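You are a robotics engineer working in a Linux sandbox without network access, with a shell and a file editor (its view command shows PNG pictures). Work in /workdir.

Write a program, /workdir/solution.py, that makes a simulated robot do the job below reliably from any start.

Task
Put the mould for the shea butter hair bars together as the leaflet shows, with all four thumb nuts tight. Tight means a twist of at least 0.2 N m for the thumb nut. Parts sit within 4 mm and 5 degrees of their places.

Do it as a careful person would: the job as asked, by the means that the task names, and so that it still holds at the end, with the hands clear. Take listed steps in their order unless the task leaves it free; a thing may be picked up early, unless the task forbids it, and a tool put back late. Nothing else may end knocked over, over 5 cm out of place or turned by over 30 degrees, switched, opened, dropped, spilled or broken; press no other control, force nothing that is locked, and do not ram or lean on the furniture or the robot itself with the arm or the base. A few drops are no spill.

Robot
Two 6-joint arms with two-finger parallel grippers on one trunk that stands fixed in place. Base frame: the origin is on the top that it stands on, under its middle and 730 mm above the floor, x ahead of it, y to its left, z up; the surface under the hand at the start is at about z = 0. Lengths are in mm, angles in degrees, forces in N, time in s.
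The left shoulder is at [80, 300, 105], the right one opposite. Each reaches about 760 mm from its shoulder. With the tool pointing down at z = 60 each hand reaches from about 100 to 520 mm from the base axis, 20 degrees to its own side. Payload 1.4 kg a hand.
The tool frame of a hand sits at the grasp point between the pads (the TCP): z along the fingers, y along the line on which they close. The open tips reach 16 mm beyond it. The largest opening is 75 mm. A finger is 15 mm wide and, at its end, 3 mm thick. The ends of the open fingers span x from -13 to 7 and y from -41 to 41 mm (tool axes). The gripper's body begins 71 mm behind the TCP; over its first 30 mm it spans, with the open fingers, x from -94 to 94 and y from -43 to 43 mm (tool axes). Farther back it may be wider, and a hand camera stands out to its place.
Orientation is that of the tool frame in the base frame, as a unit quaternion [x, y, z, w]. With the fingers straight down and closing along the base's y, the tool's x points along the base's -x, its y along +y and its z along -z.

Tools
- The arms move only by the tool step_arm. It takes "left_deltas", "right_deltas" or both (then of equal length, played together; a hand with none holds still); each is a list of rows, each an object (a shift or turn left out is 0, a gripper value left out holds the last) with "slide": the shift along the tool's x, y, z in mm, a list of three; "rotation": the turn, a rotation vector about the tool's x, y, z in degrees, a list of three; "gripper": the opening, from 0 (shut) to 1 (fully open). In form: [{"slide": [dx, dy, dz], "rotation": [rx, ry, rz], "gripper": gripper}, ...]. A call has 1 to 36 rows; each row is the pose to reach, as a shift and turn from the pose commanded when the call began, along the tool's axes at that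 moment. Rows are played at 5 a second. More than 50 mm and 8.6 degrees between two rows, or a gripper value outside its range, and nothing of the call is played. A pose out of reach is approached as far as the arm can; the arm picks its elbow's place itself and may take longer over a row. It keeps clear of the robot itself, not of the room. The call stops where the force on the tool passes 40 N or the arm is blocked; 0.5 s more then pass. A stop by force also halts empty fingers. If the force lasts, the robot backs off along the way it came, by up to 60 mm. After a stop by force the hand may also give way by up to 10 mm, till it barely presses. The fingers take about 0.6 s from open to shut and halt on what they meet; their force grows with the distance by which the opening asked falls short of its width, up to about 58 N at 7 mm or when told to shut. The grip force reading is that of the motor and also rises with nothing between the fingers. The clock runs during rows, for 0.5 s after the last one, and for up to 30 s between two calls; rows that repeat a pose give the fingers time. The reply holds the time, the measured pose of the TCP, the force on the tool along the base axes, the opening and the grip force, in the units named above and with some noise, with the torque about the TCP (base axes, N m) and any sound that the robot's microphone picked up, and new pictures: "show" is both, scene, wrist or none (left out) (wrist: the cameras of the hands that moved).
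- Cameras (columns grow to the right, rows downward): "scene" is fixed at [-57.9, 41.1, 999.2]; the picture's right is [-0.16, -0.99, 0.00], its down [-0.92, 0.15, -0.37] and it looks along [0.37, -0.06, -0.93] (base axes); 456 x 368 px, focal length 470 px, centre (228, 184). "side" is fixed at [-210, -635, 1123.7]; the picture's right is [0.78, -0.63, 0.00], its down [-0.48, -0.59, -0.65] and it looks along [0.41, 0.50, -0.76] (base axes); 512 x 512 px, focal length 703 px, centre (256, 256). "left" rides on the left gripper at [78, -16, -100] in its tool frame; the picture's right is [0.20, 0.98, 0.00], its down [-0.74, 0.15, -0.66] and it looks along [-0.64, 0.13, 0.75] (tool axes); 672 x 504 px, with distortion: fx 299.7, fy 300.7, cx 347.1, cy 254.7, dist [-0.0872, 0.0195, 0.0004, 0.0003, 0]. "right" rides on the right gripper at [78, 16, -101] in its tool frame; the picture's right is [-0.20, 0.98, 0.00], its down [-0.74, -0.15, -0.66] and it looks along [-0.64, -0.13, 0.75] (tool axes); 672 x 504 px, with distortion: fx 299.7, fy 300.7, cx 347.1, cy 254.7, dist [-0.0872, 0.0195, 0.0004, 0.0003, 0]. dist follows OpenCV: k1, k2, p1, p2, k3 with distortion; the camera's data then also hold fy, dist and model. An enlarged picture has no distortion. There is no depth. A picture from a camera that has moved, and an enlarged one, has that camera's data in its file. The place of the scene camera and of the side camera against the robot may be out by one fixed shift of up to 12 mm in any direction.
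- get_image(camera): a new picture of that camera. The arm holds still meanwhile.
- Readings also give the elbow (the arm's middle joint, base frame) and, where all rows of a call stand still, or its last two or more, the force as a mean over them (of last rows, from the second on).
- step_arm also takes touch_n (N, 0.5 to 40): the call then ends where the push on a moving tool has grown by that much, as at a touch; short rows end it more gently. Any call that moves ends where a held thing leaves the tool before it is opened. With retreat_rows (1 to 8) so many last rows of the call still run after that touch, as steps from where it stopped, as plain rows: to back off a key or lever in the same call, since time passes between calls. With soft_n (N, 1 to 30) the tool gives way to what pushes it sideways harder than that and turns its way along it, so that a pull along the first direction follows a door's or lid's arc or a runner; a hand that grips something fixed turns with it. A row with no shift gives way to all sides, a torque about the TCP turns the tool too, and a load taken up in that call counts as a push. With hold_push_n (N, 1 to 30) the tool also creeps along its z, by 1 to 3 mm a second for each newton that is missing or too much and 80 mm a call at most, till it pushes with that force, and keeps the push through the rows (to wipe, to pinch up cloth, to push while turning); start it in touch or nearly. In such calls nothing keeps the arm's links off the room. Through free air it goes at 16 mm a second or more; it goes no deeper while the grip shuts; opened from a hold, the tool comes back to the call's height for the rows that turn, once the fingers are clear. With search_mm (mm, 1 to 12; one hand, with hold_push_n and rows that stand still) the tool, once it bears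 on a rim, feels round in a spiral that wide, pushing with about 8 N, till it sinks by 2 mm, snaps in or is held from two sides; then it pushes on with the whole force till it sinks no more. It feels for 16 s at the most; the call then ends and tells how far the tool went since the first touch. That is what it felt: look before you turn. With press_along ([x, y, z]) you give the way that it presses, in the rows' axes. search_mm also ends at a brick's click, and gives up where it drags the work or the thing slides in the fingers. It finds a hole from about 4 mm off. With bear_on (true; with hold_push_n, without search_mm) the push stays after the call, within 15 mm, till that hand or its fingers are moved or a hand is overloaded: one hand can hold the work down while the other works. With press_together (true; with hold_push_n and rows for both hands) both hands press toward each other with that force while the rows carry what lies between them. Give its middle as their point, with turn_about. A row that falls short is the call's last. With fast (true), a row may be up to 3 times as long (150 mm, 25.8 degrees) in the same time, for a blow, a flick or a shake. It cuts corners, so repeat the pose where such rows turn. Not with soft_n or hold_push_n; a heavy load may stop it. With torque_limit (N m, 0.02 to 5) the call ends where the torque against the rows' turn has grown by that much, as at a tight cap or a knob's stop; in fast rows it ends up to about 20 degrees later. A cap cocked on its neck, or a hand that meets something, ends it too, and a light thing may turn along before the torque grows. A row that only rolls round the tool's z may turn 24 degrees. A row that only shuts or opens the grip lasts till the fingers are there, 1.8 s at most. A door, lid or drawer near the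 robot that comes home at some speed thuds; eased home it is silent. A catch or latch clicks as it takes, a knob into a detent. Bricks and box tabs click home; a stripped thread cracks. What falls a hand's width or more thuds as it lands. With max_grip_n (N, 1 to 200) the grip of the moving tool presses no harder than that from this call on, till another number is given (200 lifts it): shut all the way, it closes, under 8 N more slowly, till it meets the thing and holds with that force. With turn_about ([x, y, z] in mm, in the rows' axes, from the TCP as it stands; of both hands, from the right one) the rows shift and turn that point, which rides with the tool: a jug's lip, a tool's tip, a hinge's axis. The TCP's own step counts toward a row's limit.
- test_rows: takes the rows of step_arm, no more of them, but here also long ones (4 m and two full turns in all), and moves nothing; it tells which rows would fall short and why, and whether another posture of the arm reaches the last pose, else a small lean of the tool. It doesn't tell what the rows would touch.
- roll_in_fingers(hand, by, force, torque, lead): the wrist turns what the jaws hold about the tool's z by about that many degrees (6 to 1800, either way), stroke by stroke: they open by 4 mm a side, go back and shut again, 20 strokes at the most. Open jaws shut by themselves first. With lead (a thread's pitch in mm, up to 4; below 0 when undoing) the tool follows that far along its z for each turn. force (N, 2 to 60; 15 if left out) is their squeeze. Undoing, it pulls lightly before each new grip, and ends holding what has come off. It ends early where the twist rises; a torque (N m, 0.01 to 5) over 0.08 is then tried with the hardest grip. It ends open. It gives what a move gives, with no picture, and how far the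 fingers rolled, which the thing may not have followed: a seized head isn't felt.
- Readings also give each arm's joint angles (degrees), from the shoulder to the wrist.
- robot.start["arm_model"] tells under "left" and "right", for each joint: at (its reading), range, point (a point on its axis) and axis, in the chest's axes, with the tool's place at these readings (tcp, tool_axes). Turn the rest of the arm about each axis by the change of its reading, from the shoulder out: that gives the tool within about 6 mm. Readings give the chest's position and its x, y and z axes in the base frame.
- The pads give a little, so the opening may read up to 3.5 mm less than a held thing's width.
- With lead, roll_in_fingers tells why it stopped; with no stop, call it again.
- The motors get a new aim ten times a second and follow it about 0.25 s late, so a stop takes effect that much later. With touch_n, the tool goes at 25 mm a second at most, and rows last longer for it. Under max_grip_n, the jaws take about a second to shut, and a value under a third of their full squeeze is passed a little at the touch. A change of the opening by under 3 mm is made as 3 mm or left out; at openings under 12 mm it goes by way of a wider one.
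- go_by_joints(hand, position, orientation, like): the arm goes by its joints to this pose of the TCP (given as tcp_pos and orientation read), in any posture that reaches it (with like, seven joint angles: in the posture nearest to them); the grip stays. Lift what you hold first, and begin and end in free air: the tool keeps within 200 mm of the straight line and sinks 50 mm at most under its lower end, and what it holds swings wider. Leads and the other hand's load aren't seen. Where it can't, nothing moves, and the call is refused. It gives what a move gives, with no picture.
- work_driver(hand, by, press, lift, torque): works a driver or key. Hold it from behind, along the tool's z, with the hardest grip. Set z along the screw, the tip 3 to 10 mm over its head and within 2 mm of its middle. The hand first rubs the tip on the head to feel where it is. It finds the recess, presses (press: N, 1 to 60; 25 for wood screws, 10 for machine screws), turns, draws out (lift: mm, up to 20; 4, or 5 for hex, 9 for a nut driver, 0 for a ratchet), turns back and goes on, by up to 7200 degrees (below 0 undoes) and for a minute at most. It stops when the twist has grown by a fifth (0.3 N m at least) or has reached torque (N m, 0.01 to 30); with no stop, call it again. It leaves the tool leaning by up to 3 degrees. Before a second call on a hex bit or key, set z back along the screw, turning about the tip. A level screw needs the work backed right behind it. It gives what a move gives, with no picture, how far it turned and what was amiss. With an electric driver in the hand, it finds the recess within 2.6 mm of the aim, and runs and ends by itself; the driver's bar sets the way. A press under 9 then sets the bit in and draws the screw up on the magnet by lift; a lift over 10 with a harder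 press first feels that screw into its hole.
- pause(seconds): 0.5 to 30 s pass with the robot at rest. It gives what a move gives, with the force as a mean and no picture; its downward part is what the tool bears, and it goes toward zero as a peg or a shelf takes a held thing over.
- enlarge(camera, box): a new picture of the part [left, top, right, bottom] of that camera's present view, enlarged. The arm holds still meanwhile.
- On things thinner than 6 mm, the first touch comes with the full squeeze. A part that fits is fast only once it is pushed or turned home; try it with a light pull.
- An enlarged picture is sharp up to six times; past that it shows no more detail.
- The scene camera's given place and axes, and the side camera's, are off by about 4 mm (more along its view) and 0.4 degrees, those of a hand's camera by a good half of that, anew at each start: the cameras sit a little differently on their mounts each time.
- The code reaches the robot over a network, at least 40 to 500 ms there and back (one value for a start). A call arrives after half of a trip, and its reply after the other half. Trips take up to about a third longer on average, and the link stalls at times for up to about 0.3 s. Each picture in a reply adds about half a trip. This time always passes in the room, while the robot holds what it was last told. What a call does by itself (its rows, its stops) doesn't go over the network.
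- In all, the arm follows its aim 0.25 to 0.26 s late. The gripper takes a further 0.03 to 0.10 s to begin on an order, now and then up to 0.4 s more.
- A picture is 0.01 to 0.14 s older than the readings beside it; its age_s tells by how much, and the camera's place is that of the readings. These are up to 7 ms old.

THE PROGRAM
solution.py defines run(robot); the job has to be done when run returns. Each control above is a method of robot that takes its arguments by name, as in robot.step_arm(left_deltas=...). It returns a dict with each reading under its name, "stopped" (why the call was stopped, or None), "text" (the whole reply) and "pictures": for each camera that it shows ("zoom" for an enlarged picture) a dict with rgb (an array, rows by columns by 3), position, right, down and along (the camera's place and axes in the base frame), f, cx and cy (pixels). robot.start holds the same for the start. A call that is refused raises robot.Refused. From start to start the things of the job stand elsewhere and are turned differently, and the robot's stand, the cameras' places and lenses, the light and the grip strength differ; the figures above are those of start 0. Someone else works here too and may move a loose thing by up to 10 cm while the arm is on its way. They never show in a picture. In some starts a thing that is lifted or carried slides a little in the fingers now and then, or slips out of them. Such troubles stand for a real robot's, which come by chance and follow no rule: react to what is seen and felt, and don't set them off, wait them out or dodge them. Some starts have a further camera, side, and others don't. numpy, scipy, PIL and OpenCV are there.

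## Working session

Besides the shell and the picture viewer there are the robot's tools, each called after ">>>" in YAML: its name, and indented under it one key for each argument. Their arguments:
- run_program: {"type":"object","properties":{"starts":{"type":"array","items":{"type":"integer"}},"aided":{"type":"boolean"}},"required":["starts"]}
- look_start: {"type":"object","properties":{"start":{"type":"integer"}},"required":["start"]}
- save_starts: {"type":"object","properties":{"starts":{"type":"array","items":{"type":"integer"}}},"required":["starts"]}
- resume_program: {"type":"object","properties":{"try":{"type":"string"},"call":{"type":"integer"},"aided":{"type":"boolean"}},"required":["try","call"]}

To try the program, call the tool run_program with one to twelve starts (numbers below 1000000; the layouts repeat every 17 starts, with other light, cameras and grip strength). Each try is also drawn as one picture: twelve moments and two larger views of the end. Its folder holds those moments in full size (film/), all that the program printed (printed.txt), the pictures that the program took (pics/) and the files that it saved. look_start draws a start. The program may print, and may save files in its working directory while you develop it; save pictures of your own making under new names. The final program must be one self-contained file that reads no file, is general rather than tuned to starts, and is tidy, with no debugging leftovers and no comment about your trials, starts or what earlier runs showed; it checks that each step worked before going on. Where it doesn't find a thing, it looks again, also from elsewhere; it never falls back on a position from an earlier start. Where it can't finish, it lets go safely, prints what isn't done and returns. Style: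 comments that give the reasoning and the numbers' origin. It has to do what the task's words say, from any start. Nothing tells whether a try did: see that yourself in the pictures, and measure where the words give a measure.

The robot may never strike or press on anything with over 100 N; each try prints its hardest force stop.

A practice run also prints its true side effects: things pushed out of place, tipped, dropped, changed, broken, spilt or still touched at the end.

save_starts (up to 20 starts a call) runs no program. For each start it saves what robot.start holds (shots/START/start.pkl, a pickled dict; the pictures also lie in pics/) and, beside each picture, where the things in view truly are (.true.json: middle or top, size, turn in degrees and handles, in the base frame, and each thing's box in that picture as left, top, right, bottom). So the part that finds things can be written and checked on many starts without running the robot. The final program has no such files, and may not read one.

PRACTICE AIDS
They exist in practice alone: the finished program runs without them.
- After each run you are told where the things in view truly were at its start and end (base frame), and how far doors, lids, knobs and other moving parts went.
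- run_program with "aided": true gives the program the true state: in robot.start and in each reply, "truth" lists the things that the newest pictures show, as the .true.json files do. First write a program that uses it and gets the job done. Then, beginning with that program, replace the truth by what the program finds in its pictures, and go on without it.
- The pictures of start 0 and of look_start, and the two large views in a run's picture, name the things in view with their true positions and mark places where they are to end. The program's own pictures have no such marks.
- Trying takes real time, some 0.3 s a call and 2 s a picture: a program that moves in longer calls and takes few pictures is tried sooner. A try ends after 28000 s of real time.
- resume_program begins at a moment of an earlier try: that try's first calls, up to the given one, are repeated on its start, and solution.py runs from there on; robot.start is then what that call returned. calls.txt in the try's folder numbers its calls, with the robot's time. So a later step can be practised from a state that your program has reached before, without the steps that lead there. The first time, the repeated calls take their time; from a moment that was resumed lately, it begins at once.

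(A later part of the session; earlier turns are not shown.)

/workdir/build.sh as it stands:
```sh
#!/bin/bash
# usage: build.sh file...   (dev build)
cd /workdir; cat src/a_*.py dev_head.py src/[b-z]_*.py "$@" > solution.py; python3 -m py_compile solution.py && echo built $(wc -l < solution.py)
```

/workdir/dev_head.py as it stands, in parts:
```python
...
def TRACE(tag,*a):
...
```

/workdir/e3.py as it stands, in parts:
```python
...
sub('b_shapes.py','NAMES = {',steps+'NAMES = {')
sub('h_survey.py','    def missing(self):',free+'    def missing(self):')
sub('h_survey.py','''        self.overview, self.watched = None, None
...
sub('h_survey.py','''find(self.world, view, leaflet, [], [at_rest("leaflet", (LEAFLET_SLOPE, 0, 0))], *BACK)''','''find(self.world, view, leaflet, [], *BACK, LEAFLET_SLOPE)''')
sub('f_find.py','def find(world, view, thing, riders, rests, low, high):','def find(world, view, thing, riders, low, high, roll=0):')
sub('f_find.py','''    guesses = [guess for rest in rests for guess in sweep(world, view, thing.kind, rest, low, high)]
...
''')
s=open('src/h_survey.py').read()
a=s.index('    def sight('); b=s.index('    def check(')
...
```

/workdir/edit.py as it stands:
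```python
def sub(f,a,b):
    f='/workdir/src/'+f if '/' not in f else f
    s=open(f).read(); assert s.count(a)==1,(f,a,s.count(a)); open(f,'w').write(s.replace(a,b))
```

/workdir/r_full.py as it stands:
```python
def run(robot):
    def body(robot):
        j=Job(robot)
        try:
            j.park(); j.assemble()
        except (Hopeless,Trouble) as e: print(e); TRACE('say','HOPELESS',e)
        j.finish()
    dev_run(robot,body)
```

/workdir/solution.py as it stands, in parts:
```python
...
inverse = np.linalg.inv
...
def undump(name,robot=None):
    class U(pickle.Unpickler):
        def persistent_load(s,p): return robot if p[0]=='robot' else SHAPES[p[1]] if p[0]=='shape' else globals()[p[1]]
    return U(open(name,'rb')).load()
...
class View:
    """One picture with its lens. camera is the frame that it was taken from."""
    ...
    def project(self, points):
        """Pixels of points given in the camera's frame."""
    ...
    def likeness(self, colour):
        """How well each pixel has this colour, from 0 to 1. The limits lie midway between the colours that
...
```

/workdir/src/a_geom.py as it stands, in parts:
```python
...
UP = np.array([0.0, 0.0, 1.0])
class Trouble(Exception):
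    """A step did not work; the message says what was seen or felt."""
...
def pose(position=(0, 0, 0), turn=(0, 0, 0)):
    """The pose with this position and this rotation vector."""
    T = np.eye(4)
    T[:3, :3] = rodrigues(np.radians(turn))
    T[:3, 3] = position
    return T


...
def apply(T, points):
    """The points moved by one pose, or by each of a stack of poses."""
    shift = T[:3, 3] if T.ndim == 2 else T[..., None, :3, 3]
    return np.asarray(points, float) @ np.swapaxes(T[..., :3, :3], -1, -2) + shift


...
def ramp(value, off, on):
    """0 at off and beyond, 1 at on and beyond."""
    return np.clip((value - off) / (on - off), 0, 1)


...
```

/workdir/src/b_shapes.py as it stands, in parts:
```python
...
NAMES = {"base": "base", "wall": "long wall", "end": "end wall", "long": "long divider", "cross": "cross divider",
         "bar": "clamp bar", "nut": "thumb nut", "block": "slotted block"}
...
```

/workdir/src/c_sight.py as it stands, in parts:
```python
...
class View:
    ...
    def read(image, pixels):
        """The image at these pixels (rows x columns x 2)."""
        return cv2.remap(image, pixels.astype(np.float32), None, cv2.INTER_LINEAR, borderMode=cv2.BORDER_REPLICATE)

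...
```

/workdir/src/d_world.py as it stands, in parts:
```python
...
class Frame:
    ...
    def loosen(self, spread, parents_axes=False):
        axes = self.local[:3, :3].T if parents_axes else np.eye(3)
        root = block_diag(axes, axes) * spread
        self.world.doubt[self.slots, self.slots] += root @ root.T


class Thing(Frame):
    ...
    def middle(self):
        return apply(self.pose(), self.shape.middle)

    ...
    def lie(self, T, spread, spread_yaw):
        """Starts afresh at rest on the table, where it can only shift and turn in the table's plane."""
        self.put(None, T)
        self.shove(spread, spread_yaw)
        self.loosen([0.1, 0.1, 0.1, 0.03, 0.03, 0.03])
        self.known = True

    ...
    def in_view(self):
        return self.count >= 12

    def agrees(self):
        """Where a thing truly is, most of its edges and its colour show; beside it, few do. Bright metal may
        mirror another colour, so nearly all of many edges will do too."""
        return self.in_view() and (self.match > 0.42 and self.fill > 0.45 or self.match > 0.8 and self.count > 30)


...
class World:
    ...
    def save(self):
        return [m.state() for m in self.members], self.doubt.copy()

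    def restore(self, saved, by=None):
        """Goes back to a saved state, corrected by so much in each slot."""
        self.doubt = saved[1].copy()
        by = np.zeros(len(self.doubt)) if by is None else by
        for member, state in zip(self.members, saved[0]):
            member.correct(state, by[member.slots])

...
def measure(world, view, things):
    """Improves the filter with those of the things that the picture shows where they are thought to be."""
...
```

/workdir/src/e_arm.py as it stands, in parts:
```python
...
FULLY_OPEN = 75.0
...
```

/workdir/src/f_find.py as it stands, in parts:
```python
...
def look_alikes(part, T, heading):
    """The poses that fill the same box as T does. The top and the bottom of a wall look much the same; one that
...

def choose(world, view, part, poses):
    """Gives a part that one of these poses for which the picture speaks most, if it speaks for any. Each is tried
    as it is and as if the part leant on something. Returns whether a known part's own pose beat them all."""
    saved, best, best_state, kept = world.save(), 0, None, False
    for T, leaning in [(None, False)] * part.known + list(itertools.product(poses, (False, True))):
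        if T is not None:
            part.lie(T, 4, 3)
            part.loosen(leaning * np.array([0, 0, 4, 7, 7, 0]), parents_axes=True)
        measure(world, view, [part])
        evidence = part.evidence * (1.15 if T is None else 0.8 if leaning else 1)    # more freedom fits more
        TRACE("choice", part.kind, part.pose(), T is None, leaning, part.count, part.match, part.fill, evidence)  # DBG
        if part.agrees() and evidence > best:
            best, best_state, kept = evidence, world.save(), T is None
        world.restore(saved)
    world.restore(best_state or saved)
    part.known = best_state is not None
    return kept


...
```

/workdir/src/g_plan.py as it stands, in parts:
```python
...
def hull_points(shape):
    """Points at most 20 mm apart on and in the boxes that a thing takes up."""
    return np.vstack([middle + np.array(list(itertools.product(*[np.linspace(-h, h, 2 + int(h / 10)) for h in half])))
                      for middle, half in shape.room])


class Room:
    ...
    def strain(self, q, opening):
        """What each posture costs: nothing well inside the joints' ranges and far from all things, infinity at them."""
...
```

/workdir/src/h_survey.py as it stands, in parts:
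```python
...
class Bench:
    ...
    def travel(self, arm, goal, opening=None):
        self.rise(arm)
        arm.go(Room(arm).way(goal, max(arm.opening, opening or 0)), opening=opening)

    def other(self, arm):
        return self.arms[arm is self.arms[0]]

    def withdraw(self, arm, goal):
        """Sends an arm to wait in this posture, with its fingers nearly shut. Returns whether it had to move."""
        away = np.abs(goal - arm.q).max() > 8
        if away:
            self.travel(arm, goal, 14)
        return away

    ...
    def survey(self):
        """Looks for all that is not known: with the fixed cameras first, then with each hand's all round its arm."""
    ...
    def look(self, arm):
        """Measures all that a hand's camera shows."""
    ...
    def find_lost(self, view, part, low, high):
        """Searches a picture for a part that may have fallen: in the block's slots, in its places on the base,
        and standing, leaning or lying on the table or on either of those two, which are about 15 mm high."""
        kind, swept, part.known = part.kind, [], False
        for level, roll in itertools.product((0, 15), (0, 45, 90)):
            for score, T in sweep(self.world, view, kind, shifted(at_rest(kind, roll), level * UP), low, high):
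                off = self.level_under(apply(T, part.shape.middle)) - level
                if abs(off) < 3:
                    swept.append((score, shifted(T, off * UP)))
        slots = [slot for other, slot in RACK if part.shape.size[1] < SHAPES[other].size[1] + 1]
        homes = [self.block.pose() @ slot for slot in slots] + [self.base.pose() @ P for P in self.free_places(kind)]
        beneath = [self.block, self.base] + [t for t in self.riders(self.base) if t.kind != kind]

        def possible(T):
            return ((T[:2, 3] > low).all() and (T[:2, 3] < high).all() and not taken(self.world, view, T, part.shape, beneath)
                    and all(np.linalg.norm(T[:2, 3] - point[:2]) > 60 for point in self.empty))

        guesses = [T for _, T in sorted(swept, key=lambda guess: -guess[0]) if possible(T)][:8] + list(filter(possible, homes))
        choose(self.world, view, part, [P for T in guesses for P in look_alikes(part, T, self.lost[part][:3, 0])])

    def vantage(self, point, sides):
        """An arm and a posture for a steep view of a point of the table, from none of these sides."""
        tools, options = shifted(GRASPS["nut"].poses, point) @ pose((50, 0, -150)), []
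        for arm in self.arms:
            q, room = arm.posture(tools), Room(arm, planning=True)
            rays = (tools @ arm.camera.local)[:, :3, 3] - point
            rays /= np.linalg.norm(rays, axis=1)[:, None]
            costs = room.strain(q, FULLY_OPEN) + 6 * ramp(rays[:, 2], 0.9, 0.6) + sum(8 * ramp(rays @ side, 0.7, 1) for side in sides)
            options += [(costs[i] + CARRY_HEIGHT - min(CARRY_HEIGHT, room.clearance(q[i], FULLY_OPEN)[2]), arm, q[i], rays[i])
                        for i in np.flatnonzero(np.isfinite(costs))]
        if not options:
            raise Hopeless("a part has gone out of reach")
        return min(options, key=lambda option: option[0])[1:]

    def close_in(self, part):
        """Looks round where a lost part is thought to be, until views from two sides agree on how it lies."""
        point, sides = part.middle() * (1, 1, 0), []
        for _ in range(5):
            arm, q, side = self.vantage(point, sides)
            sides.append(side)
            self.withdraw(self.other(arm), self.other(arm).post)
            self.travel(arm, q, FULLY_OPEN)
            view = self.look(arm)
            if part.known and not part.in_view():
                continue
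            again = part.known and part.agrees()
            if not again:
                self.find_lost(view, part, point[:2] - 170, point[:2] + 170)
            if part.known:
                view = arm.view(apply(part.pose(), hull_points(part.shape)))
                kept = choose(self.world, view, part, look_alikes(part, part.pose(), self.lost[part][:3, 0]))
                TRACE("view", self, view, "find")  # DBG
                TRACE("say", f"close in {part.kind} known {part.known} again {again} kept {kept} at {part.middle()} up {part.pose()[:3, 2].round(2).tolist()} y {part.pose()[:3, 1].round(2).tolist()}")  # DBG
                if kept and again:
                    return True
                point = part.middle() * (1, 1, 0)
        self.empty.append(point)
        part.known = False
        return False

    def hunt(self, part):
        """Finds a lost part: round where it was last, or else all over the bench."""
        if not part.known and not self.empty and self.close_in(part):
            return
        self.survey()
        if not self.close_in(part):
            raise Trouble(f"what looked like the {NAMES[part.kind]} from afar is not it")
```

View /workdir/v/m.png

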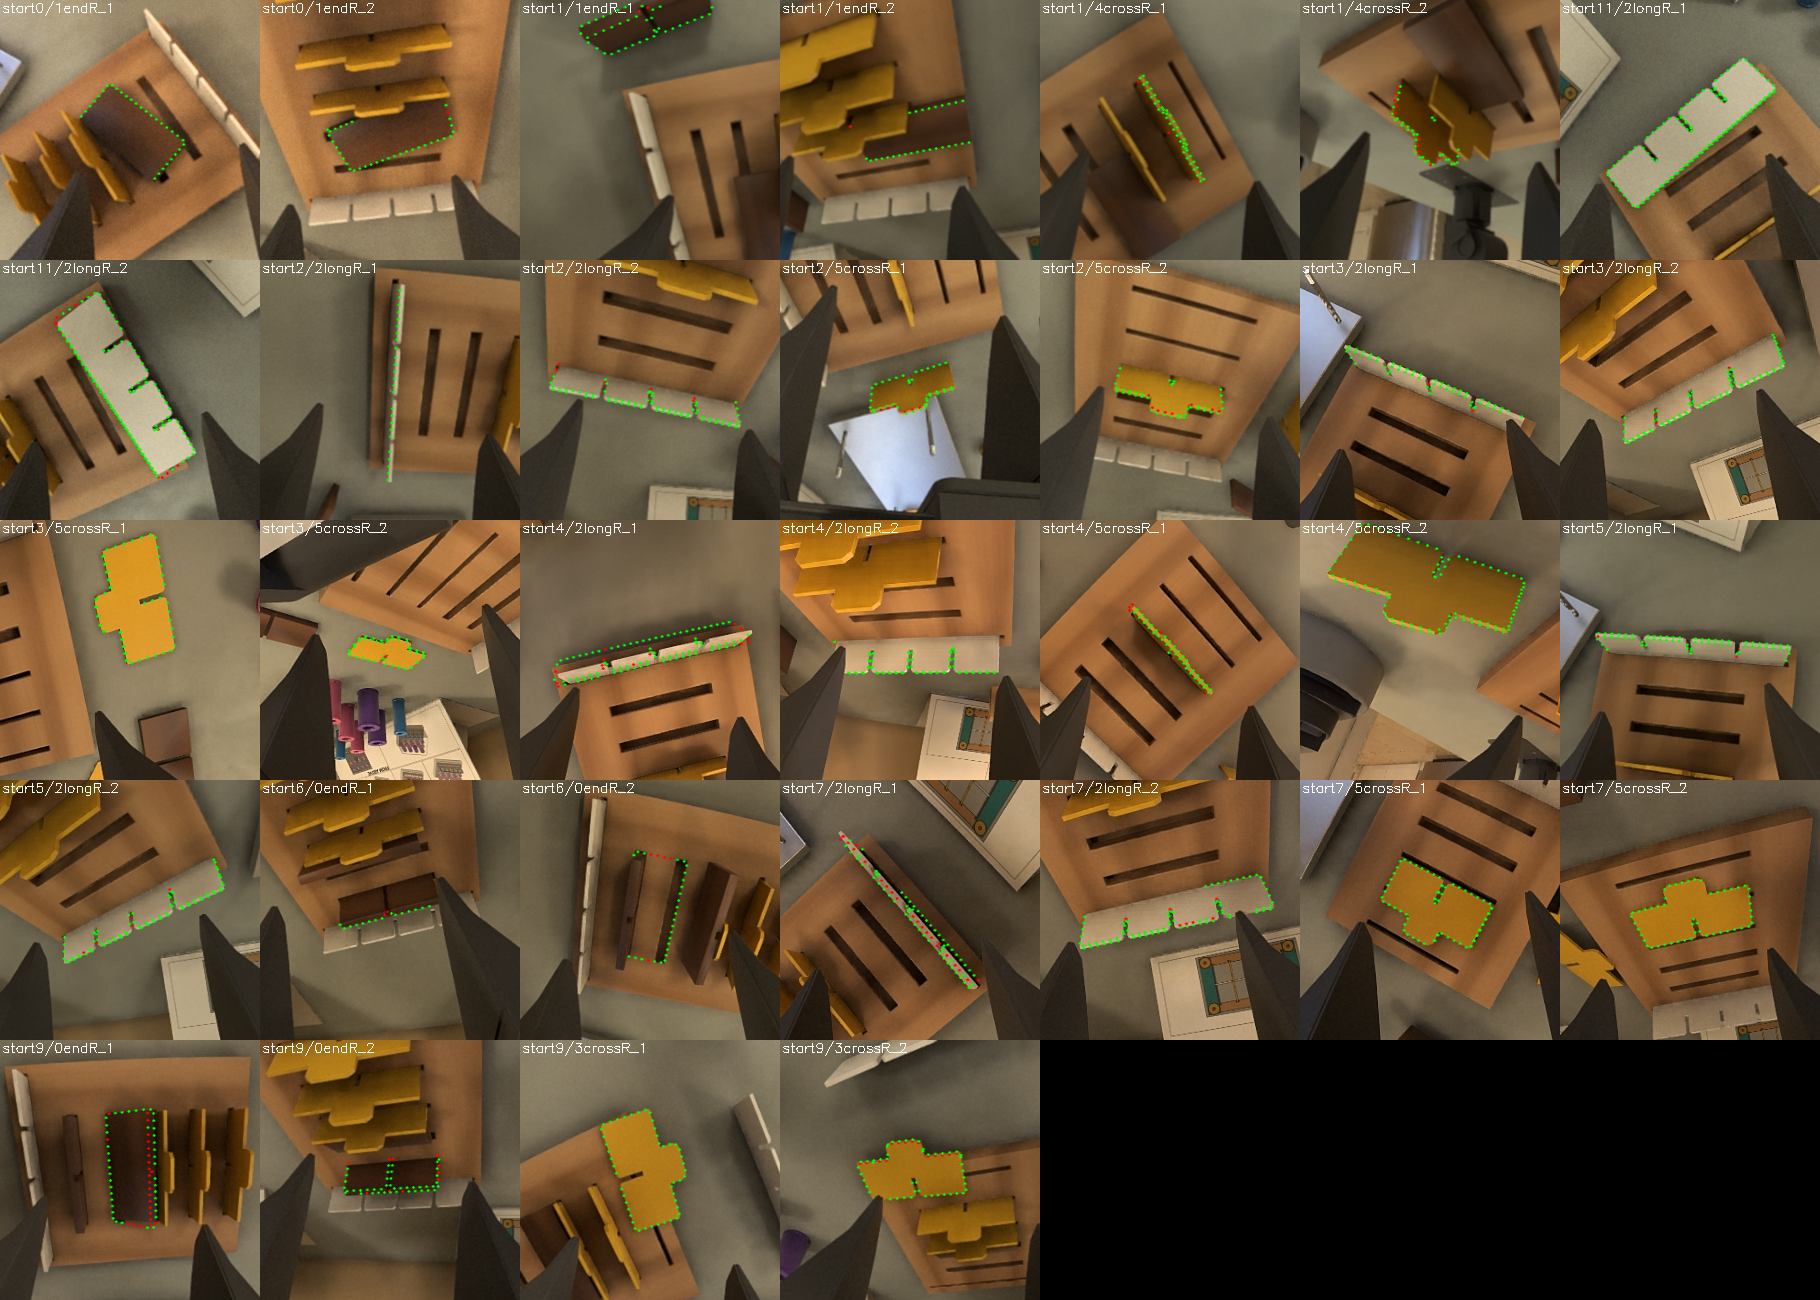

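```bash
cd /workdir; python3 - <<'E'
from edit import sub
sub('f_find.py','''    saved, best, best_state, kept = world.save(), 0, None, False
    for T, leaning in [(None, False)] * part.known + list(itertools.product(poses, (False, True))):
        if T is not None:
            part.lie(T, 4, 3)
            part.loosen(leaning * np.array([0, 0, 4, 7, 7, 0]), parents_axes=True)
        measure(world, view, [part])
        evidence = part.evidence * (1.15 if T is None else 0.8 if leaning else 1)    # more freedom fits more
        TRACE("choice", part.kind, part.pose(), T is None, leaning, part.count, part.match, part.fill, evidence)  # DBG
        if part.agrees() and evidence > best:
            best, best_state, kept = evidence, world.save(), T is None
        world.restore(saved)
    world.restore(best_state or saved)
    part.known = best_state is not None
    return kept
''','''    saved, best, best_state, before = world.save(), 0, None, part.pose() if part.known else None
    for T, leaning in [(None, False)] * part.known + list(itertools.product(poses, (False, True))):
        if T is not None:
            part.lie(T, 4, 3)
            part.loosen(leaning * np.array([0, 0, 4, 7, 7, 0]), parents_axes=True)
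        measure(world, view, [part])
        evidence = part.evidence * (1.15 if T is None else 0.8 if leaning else 1)    # more freedom fits more
        TRACE("choice", part.kind, part.pose(), T is None, leaning, part.count, part.match, part.fill, evidence)  # DBG
        if part.agrees() and evidence > best:
            best, best_state = evidence, world.save()
        world.restore(saved)
    world.restore(best_state or saved)
    part.known = best_state is not None
    return part.known and before is not None and much_the_same(part, before)
''')
sub('f_find.py','''def choose(world, view, part, poses):
    """Gives a part that one of these poses for which the picture speaks most, if it speaks for any. Each is tried
    as it is and as if the part leant on something. Returns whether a known part's own pose beat them all."""''','''def much_the_same(part, T):
    """Whether a part is within 6 mm and 10 degrees of a pose, whatever its turn about its own z."""
    now = part.pose()
    return (np.linalg.norm(apply(T, part.shape.middle) - part.middle()) < 6 and now[:3, 2] @ T[:3, 2] > 0.985
            and (now[:3, 1] @ T[:3, 1] > 0 or not part.shape.notches))


def choose(world, view, part, poses):
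    """Gives a part that one of these poses for which the picture speaks most, if it speaks for any. Each is tried
    as it is and as if the part leant on something. Returns whether a known part has kept its pose."""''')
sub('h_survey.py','''        kind, swept, part.known = part.kind, [], False
''','''        kind, swept, known, part.known = part.kind, [], part.known, False
''')
sub('h_survey.py','''        choose(self.world, view, part, [P for T in guesses for P in look_alikes(part, T, self.lost[part][:3, 0])])
''','''        part.known = known
        return choose(self.world, view, part, [P for T in guesses for P in look_alikes(part, T, self.lost[part][:3, 0])])
''')
sub('h_survey.py','''    def vantage(self, point, sides):
        """An arm and a posture for a steep view of a point of the table, from none of these sides."""''','''    def vantage(self, point, face, sides):
        """An arm and a posture for a steep view of a point of the table: from none of these sides, and not edge-on
        to a face with this normal."""''')
sub('h_survey.py','''            costs = room.strain(q, FULLY_OPEN) + 6 * ramp(rays[:, 2], 0.9, 0.6) + sum(8 * ramp(rays @ side, 0.7, 1) for side in sides)
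''','''            costs = (room.strain(q, FULLY_OPEN) + 6 * ramp(rays[:, 2], 0.9, 0.6) + 5 * ramp(np.abs(rays @ face), 0.35, 0.1)
                     + sum(8 * ramp(rays @ side, 0.7, 1) for side in sides))
''')
s=open('src/h_survey.py').read()
a=s.index('    def close_in('); 
s=s[:a]+'''    def close_in(self, part):
        """Looks round where a lost part is thought to be, until views from two sides agree on how it lies."""
        T, sides, blank = part.pose(), [], 0
        while len(sides) < 6 and blank < 3:
            point = apply(T, part.shape.middle) * (1, 1, 0)
            arm, q, side = self.vantage(point, UP if part.kind == "nut" else T[:3, 1], sides)
            sides.append(side)
            self.withdraw(self.other(arm), self.other(arm).post)
            self.travel(arm, q, FULLY_OPEN)
            view = self.look(arm)
            if part.known and not part.in_view():
                continue
            kept = self.find_lost(view, part, point[:2] - 170, point[:2] + 170)
            if part.known:
                TRACE("view", self, view, "find")  # DBG
                view = arm.view(apply(part.pose(), hull_points(part.shape)))
                kept &= choose(self.world, view, part, look_alikes(part, part.pose(), self.lost[part][:3, 0]))
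                TRACE("view", self, view, "find")  # DBG
            TRACE("say", f"close in {part.kind} known {part.known} kept {kept} at {part.middle()} up {part.pose()[:3, 2].round(2).tolist()} y {part.pose()[:3, 1].round(2).tolist()}")  # DBG
            if kept:
                return True
            T, blank = (part.pose(), blank) if part.known else (T, blank + 1)
        self.empty.append(point)
        part.known = False
        return False

    def hunt(self, part):
        """Finds a lost part: round where it was last, or else all over the bench."""
        if not self.empty and self.close_in(part):
            return
        self.survey()
        if not self.close_in(part):
            raise Trouble(f"what looked like the {NAMES[part.kind]} from afar is not it")
'''
open('src/h_survey.py','w').write(s)
E
./build.sh r_full.py; time python3 t24.py 'runs/017_*/snap*_1.pkl' 2>&1 | cut -c1-220
```

```text
built 2570
1 [3.7 3.5 3.4 3.3 3.3 3.2 2.9 2.9]
2 [7.3 7.3 6.9 6.9 6.9 6.9 6.8 6.8]
017_start0/snap1wall_1.pkl off [ 4.6 -2.5 -0.5] z 22.5 up [-0.0, 0.0, 1.0] match 0.94 ev [62.1, 49.7, 18.8, 15.6, 10.9] 3.8s
017_start0/snap2bar_1.pkl off [ 1.9 -3.3 -0. ] z 7.0 up [0.0, -0.0, 1.0] match 1.00 ev [31.7, 22.1, 16.4, 12.7, 11.7] 1.5s
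017_start1/snap0nut_1.pkl off [-5.5  7.  -0.4] z 7.6 up [-0.0, -0.0, 1.0] match 0.97 ev [30.4, 24.3, 16.3, 13.4, 12.6] 2.6s
017_start1/snap1wall_1.pkl off [-2.6  9.3 -0.1] z 9.9 up [0.99, 0.11, 0.0] match 0.83 ev [39.2, 27.2, 21.0, 11.8, 9.0] 3.6s
017_start1/snap2bar_1.pkl off [-3.1  5.7 -0. ] z 7.0 up [0.0, -0.0, 1.0] match 0.86 ev [32.7, 25.5, 24.8, 23.0, 5.7] 1.8s
017_start11/snap0nut_1.pkl off [ 0.8 13.4 -0.4] z 7.6 up [0.0, -0.0, 1.0] match 1.00 ev [30.4, 25.0, 24.4, 23.9, 20.8] 2.9s
017_start11/snap1wall_1.pkl off [ 1.3 10.9 -0.5] z 22.5 up [0.0, 0.0, 1.0] match 0.96 ev [90.0, 89.9, 72.0, 72.0, 63.4] 4.1s
017_start11/snap2bar_1.pkl off [ 0.2 12.8 -0. ] z 7.0 up [-0.0, 0.0, 1.0] match 1.00 ev [44.2, 35.4, 12.8, 9.8, 2.8] 1.6s
017_start13/snap0nut_1.pkl off [ 3.7 -6.6 -0.4] z 7.6 up [-0.0, -0.0, 1.0] match 0.99 ev [29.6, 22.1, 11.3, 10.6, 10.6] 1.7s
017_start13/snap1wall_1.pkl off [ 3.3 -5.8 -0.5] z 22.5 up [-0.0, -0.0, 1.0] match 0.97 ev [103.4, 82.7, 82.7, 82.7, 44.2] 3.4s
017_start13/snap2bar_1.pkl off [ 2.8 -6.1  0. ] z 7.0 up [-0.0, -0.0, 1.0] match 1.00 ev [45.3, 36.3, 26.8, 19.7, 10.8] 1.5s
017_start2/snap0nut_1.pkl NOT FOUND [] 1.9s
017_start2/snap1wall_1.pkl off [-11.4 -10.7  -0.5] z 22.5 up [-0.0, 0.0, 1.0] match 0.96 ev [54.9, 43.6, 25.9, 20.8, 15.5] 2.4s
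017_start2/snap2bar_1.pkl off [-12.6  -9.8  -0. ] z 7.0 up [-0.0, 0.0, 1.0] match 0.97 ev [38.8, 25.2, 12.0, 8.8, 7.4] 1.5s
017_start4/snap1wall_1.pkl off [-6.   1.9 -0.5] z 22.5 up [-0.0, 0.0, 1.0] match 0.99 ev [55.5, 41.9, 28.2, 25.4, 25.3] 3.2s
017_start4/snap2bar_1.pkl off [-6.6  1.3 -0. ] z 7.0 up [-0.0, -0.0, 1.0] match 1.00 ev [44.9, 35.9, 4.6, 0.8, -1.2] 1.5s
017_start4/snap3nut_1.pkl off [-6.3  1.  -0.4] z 7.6 up [0.0, -0.0, 1.0] match 1.00 ev [29.8, 23.0, 20.5, 16.7, 15.7] 1.9s
017_start4/snap4end_1.pkl off [-5.3  0.7 -0.5] z 22.5 up [-0.0, 0.0, 1.0] match 1.00 ev [33.4, 26.7, 26.4, 21.2, 12.9] 2.7s
017_start5/snap0nut_1.pkl off [-18.    4.5  -0.4] z 7.6 up [0.0, 0.0, 1.0] match 1.00 ev [30.8, 23.5, 18.0, 15.9, 11.6] 2.2s
017_start5/snap1wall_1.pkl off [-18.4   5.   -0.5] z 22.5 up [-0.0, 0.0, 1.0] match 0.95 ev [71.1, 56.9, 33.1, 25.9, 21.7] 2.9s
017_start5/snap2bar_1.pkl off [-16.2   5.   -0. ] z 7.0 up [-0.0, 0.0, 1.0] match 0.93 ev [40.5, 34.1, 17.4, 9.7, 9.6] 1.4s
017_start6/snap1wall_1.pkl off [-7.9 -1.5 -0.1] z 9.9 up [0.03, 1.0, 0.0] match 1.00 ev [84.1, 76.0, 67.3, 35.8, 28.7] 2.8s
017_start6/snap2bar_1.pkl off [-7.  -1.3 -0. ] z 7.0 up [0.0, 0.0, 1.0] match 1.00 ev [45.3, 36.3, 14.7, 6.3, 5.0] 1.4s
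017_start7/snap0nut_1.pkl off [ 4.  -8.5 -6.8] z 1.2 up [0.05, 0.07, 1.0] match 0.92 ev [18.0, 15.7, 11.3, 9.6, 8.6] 3.0s
017_start7/snap1wall_1.pkl off [  2.2 -10.9  -3.4] z 19.6 up [-0.01, 0.02, 1.0] match 0.95 ev [54.8, 52.3, 39.4, 34.7, 32.8] 3.9s
017_start9/snap0nut_1.pkl off [14.6 -5.  -0.4] z 7.6 up [-0.0, 0.0, 1.0] match 1.00 ev [28.0, 22.4, 14.9, 14.6, 14.4] 2.5s
017_start9/snap2bar_1.pkl off [14.7 -5.7 -0. ] z 7.0 up [-0.0, -0.0, 1.0] match 0.97 ev [38.3, 30.7, 15.4, 14.0, 9.2] 2.1s
real	1m8.687s
user	2m1.960s
sys	0m0.590s
```

View /workdir/v/m.png

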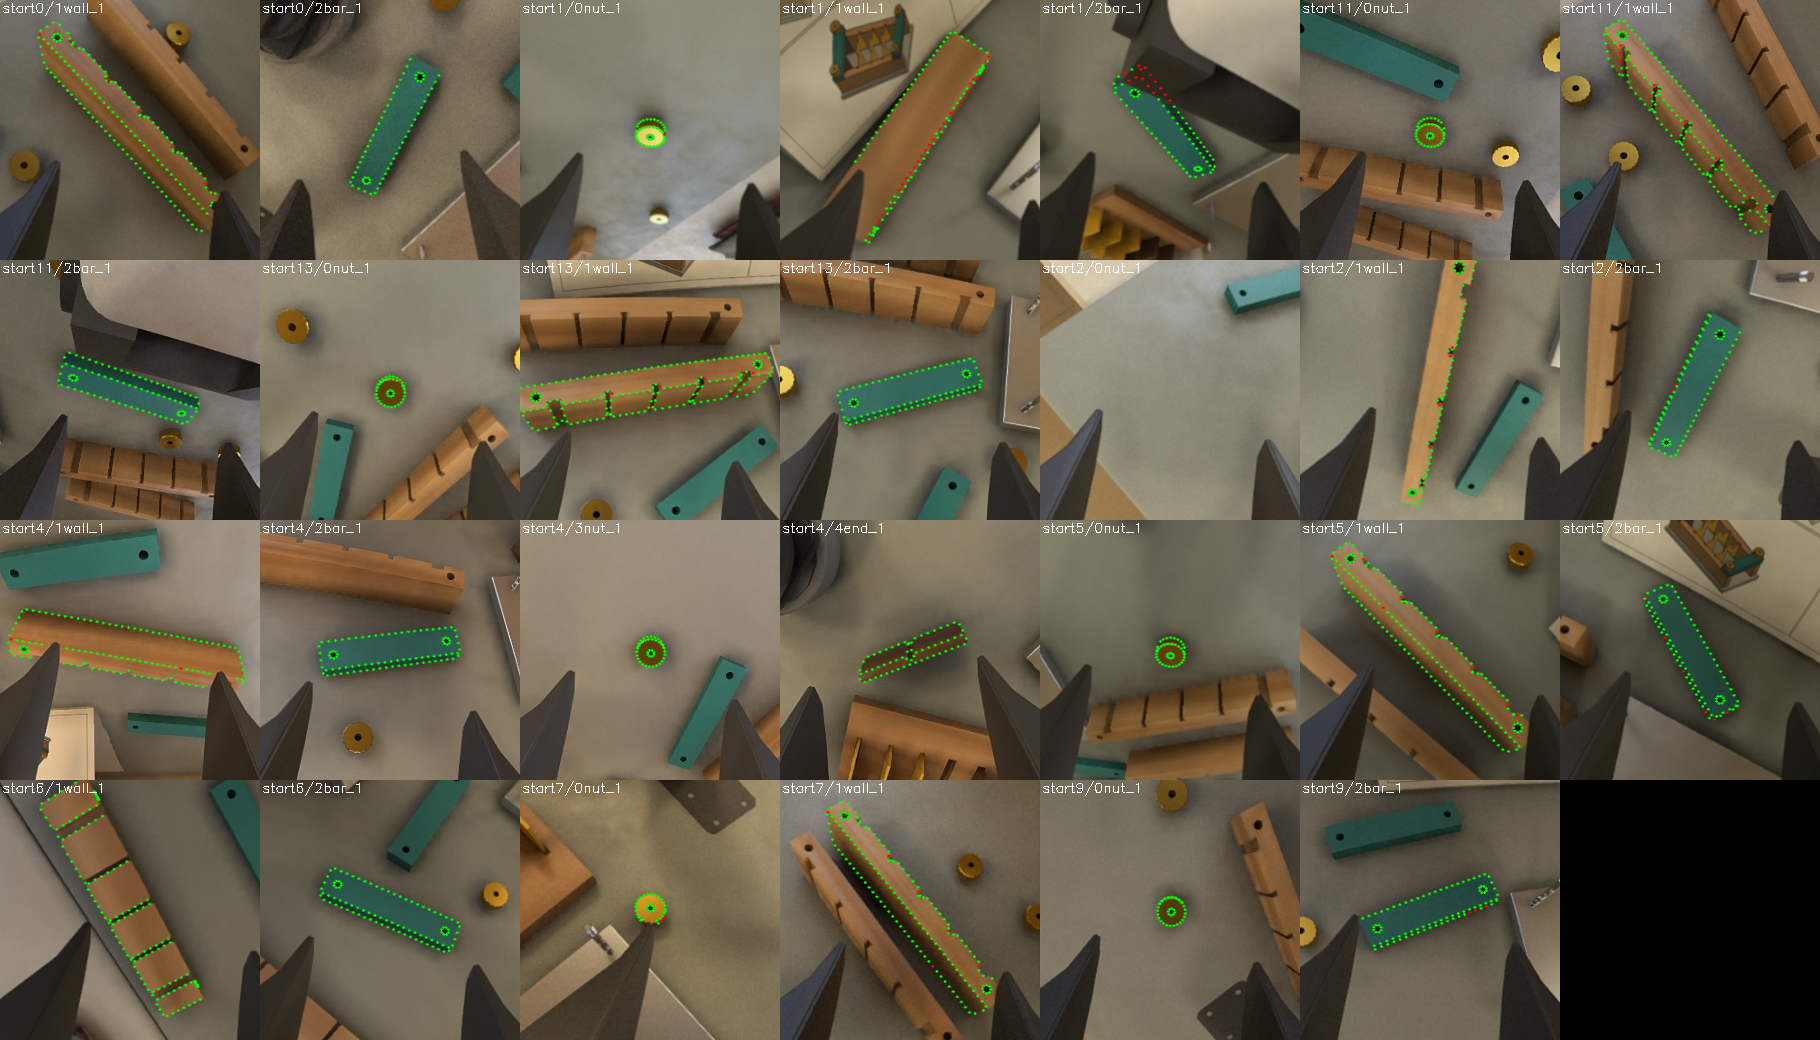

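```bash
cd /workdir; python3 - <<'E'
from edit import sub
sub('f_find.py','''        evidence = part.evidence * (1.15 if T is None else 0.8 if leaning else 1)    # more freedom fits more
''','''        sunk = -apply(part.pose(), hull_points(part.shape))[:, 2].min()    # into the table
        evidence = part.evidence * (1.15 if T is None else 0.8 if leaning else 1) * ramp(sunk, 10, 2)    # more freedom fits more
''')
E
./build.sh r_full.py; python3 t24.py 'runs/017_start7/snap0*.pkl' 2>&1 | cut -c1-220; python3 - <<'E'
import cv2
im=cv2.imread('v/m.png'); im=cv2.resize(im[70:190,:520],None,fx=3.5,fy=3.5,interpolation=cv2.INTER_CUBIC); cv2.imwrite('v/m2.png',im)
E
cat t19.py
```

```text
built 2571
1 [3.7 3.5 3.4 3.3 3.3 3.2 2.9 2.9]
2 [7.3 7.3 6.9 6.9 6.9 6.9 6.8 6.8]
017_start7/snap0nut_0.pkl off [ 4.1 -7.2 -0.4] z 7.6 up [0.0, -0.0, 1.0] match 0.92 ev [25.7, 17.7, 16.9, 15.3, 14.7] 2.4s
017_start7/snap0nut_1.pkl off [ 5.4 -5.9 -0.4] z 7.6 up [-0.0, -0.0, 1.0] match 0.79 ev [15.7, 10.2, 8.6, 6.2, 4.6] 2.6s
import sys
src=open('t17.py').read().replace("out.append('!!!%s: %s'%(kind,e));","out.append('!!!%s: %s'%(kind,e)); DBGWAY(e);")
def DBGWAY(e):
    import traceback
    tb=e.__traceback__
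    print([f.name for f in traceback.extract_tb(tb)])
    while tb.tb_next: tb=tb.tb_next
    v=tb.tb_frame.f_locals
    if 'ends' in v:
        R=v['self']; print('ends',v['ends'],'clear',np.array(R.clearance(v['ends'],v['opening'])),'wanted',v['wanted'],R.arm.tool_at(v['ends'])[:,:3,3], 'other',[a.tool.pose()[:3,3] for a in R.arm.world.arms if a is not R.arm])
        for vias in v['ways'][:5]:
            path=np.array([v['ends'][0],*vias,v['ends'][1]]); s=np.vstack([np.linspace(a,b,2+int(np.abs(b-a).max()/2)) for a,b in zip(path,path[1:])]); c=np.array(R.clearance(s,v['opening'])); print(c.min(1),c.argmin(1),len(s))
exec(src)
```

View /workdir/v/m2.png

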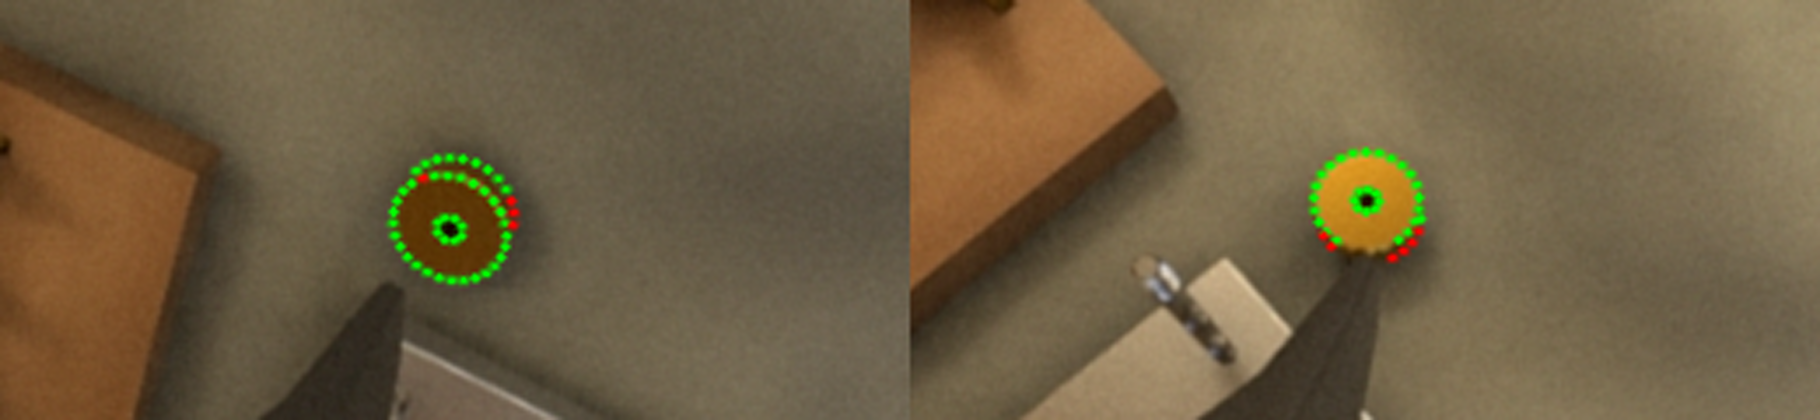

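```bash
cd /workdir; python3 - <<'E'
import cv2,glob,numpy as np
exec(open('solution.py').read())
ims=[]
for f in sorted(glob.glob('runs/017_start7/snap0*.pkl')):
    j,arm,part,point,pic,truth=undump(f)
    t=min([t for t in truth if t['name']=='thumb nut'],key=lambda t:np.linalg.norm(np.array(t['centre'])-point)); print(t)
    v=View(pic,arm.camera); c=v.project(apply(inverse(arm.camera.pose()),np.array(t['centre'])+(4,-7,0))).astype(int)
    ims.append(cv2.resize(pic['rgb'][c[1]-35:c[1]+35,c[0]-35:c[0]+35,::-1],(490,490),interpolation=cv2.INTER_CUBIC))
cv2.imwrite('v/m2.png',np.hstack(ims))
for f in sorted(glob.glob('runs/017_*/snap*nut_0.pkl')):
    j,arm,part,point,pic,truth=undump(f)
    ts=[t for t in truth if t['name']=='thumb nut']
    if ts: print(f,min(ts,key=lambda t:np.linalg.norm(np.array(t['centre'])-point)))
E
```

```text
{'name': 'thumb nut', 'centre': [195.0, -175.0, 8.0], 'size': [27.0, 27.0, 15.0], 'yaw': 122.0, 'tilt': 0, 'foot_top_z': [0.0, 15.0]}
{'name': 'thumb nut', 'centre': [195.0, -175.0, 8.0], 'size': [27.0, 27.0, 15.0], 'yaw': 122.0, 'tilt': 0, 'foot_top_z': [0.0, 15.0]}
runs/017_start0/snap0nut_0.pkl {'name': 'thumb nut', 'centre': [225.0, 357.0, 8.0], 'size': [27.0, 27.0, 15.0], 'yaw': 3.0, 'tilt': 0, 'foot_top_z': [0.0, 15.0]}
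runs/017_start1/snap0nut_0.pkl {'name': 'thumb nut', 'centre': [142.0, 531.0, 8.0], 'size': [27.0, 27.0, 15.0], 'yaw': -178.0, 'tilt': 0, 'foot_top_z': [0.0, 15.0]}
runs/017_start11/snap0nut_0.pkl {'name': 'thumb nut', 'centre': [304.0, 351.0, 8.0], 'size': [27.0, 27.0, 15.0], 'yaw': 24.0, 'tilt': 0, 'foot_top_z': [0.0, 15.0]}
runs/017_start13/snap0nut_0.pkl {'name': 'thumb nut', 'centre': [235.0, 605.0, 8.0], 'size': [27.0, 27.0, 15.0], 'yaw': -54.0, 'tilt': 0, 'foot_top_z': [0.0, 15.0]}
runs/017_start2/snap0nut_0.pkl {'name': 'thumb nut', 'centre': [296.0, 812.0, 8.0], 'size': [27.0, 27.0, 15.0], 'yaw': -65.0, 'tilt': 0, 'foot_top_z': [0.0, 15.0]}
runs/017_start4/snap3nut_0.pkl {'name': 'thumb nut', 'centre': [226.0, 469.0, 8.0], 'size': [27.0, 27.0, 15.0], 'yaw': -135.0, 'tilt': 0, 'foot_top_z': [0.0, 15.0]}
runs/017_start5/snap0nut_0.pkl {'name': 'thumb nut', 'centre': [252.0, 223.0, 8.0], 'size': [27.0, 27.0, 15.0], 'yaw': -149.0, 'tilt': 0, 'foot_top_z': [0.0, 15.0]}
runs/017_start6/snap0nut_0.pkl {'name': 'thumb nut', 'centre': [227.0, 353.0, 8.0], 'size': [27.0, 27.0, 15.0], 'yaw': 42.0, 'tilt': 0, 'foot_top_z': [0.0, 15.0]}
runs/017_start7/snap0nut_0.pkl {'name': 'thumb nut', 'centre': [195.0, -175.0, 8.0], 'size': [27.0, 27.0, 15.0], 'yaw': 122.0, 'tilt': 0, 'foot_top_z': [0.0, 15.0]}
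runs/017_start9/snap0nut_0.pkl {'name': 'thumb nut', 'centre': [79.0, 505.0, 8.0], 'size': [27.0, 27.0, 15.0], 'yaw': 164.0, 'tilt': 0, 'foot_top_z': [0.0, 15.0]}
```

View /workdir/v/m2.png

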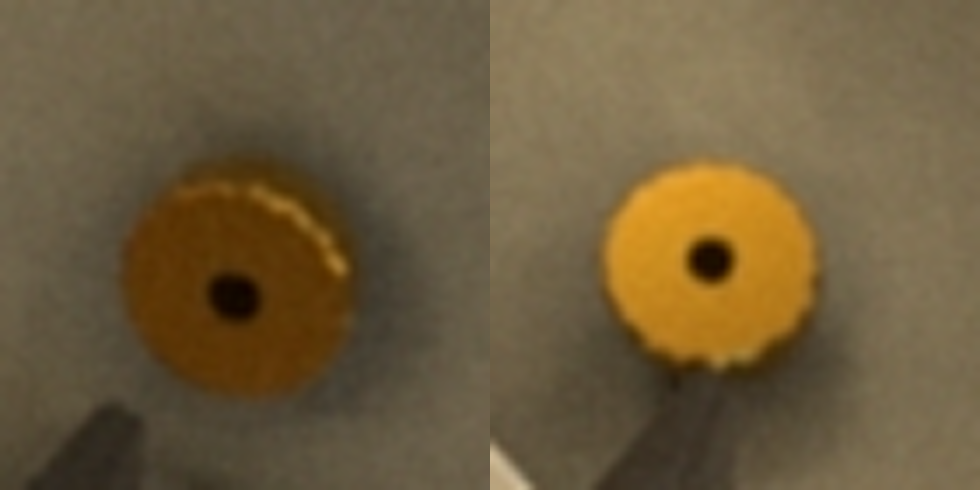

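```bash
cd /workdir; python3 - <<'E'
import cv2,numpy as np
ims=[cv2.imread('runs/016_start116/pics/%d_left.png'%i) for i in (883,885)]
cv2.imwrite('v/m2.png',np.hstack(ims))
E
```

```text
(no output)
```

View /workdir/v/m2.png

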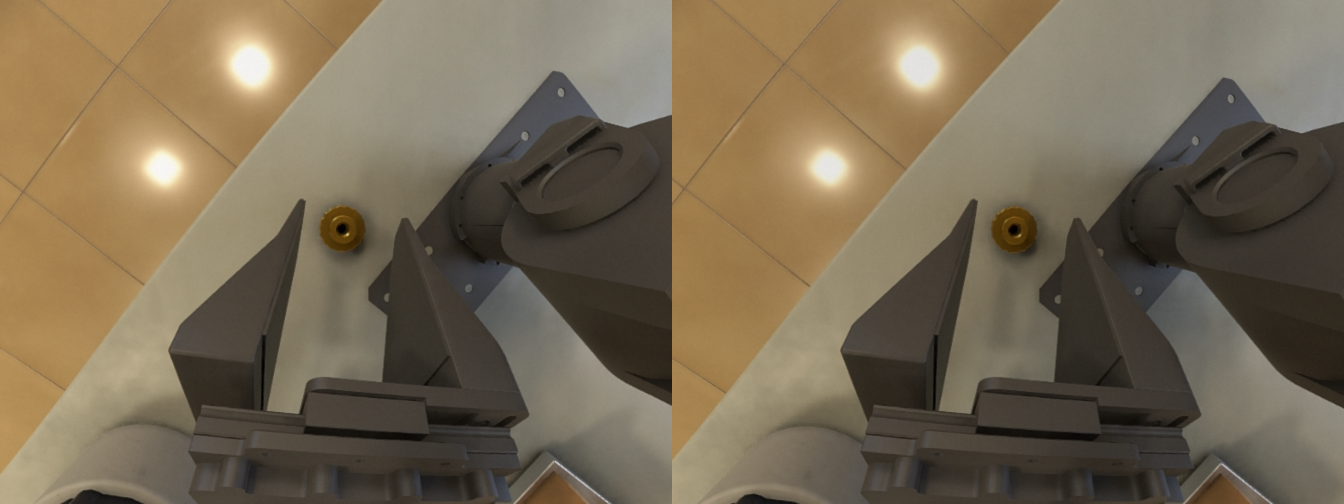

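```bash
cd /workdir; python3 - <<'E'
import cv2,numpy as np,glob
im=cv2.imread('runs/016_start116/pics/883_left.png')
ims=[cv2.resize(im[194:264,307:377],(350,350),interpolation=cv2.INTER_CUBIC)]
exec(open('solution.py').read())
for f in sorted(glob.glob('runs/017_*/snap*nut_1.pkl')):
    j,arm,part,point,pic,truth=undump(f)
    ts=[t for t in truth if t['name']=='thumb nut']
    if not ts: continue
    t=min(ts,key=lambda t:np.linalg.norm(np.array(t['centre'])-point))
    v=View(pic,arm.camera); c=v.project(apply(inverse(arm.camera.pose()),np.array(t['centre'])+(0,0,0))).astype(int)
    g=v.likeness('gold')[c[1]-35:c[1]+35,c[0]-35:c[0]+35]; m=cv2.moments(g); c=c-35+np.array([m['m10'],m['m01']])/max(m['m00'],1e-6); c=c.astype(int)
    ims.append(cv2.resize(pic['rgb'][c[1]-30:c[1]+30,c[0]-30:c[0]+30,::-1],(350,350),interpolation=cv2.INTER_CUBIC)); print(f)
while len(ims)%5: ims.append(0*ims[0])
cv2.imwrite('v/m2.png',np.vstack([np.hstack(ims[i:i+5]) for i in range(0,len(ims),5)]))
E
```

```text
runs/017_start1/snap0nut_1.pkl
runs/017_start11/snap0nut_1.pkl
runs/017_start13/snap0nut_1.pkl
runs/017_start2/snap0nut_1.pkl
runs/017_start4/snap3nut_1.pkl
runs/017_start5/snap0nut_1.pkl
runs/017_start7/snap0nut_1.pkl
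runs/017_start9/snap0nut_1.pkl
```

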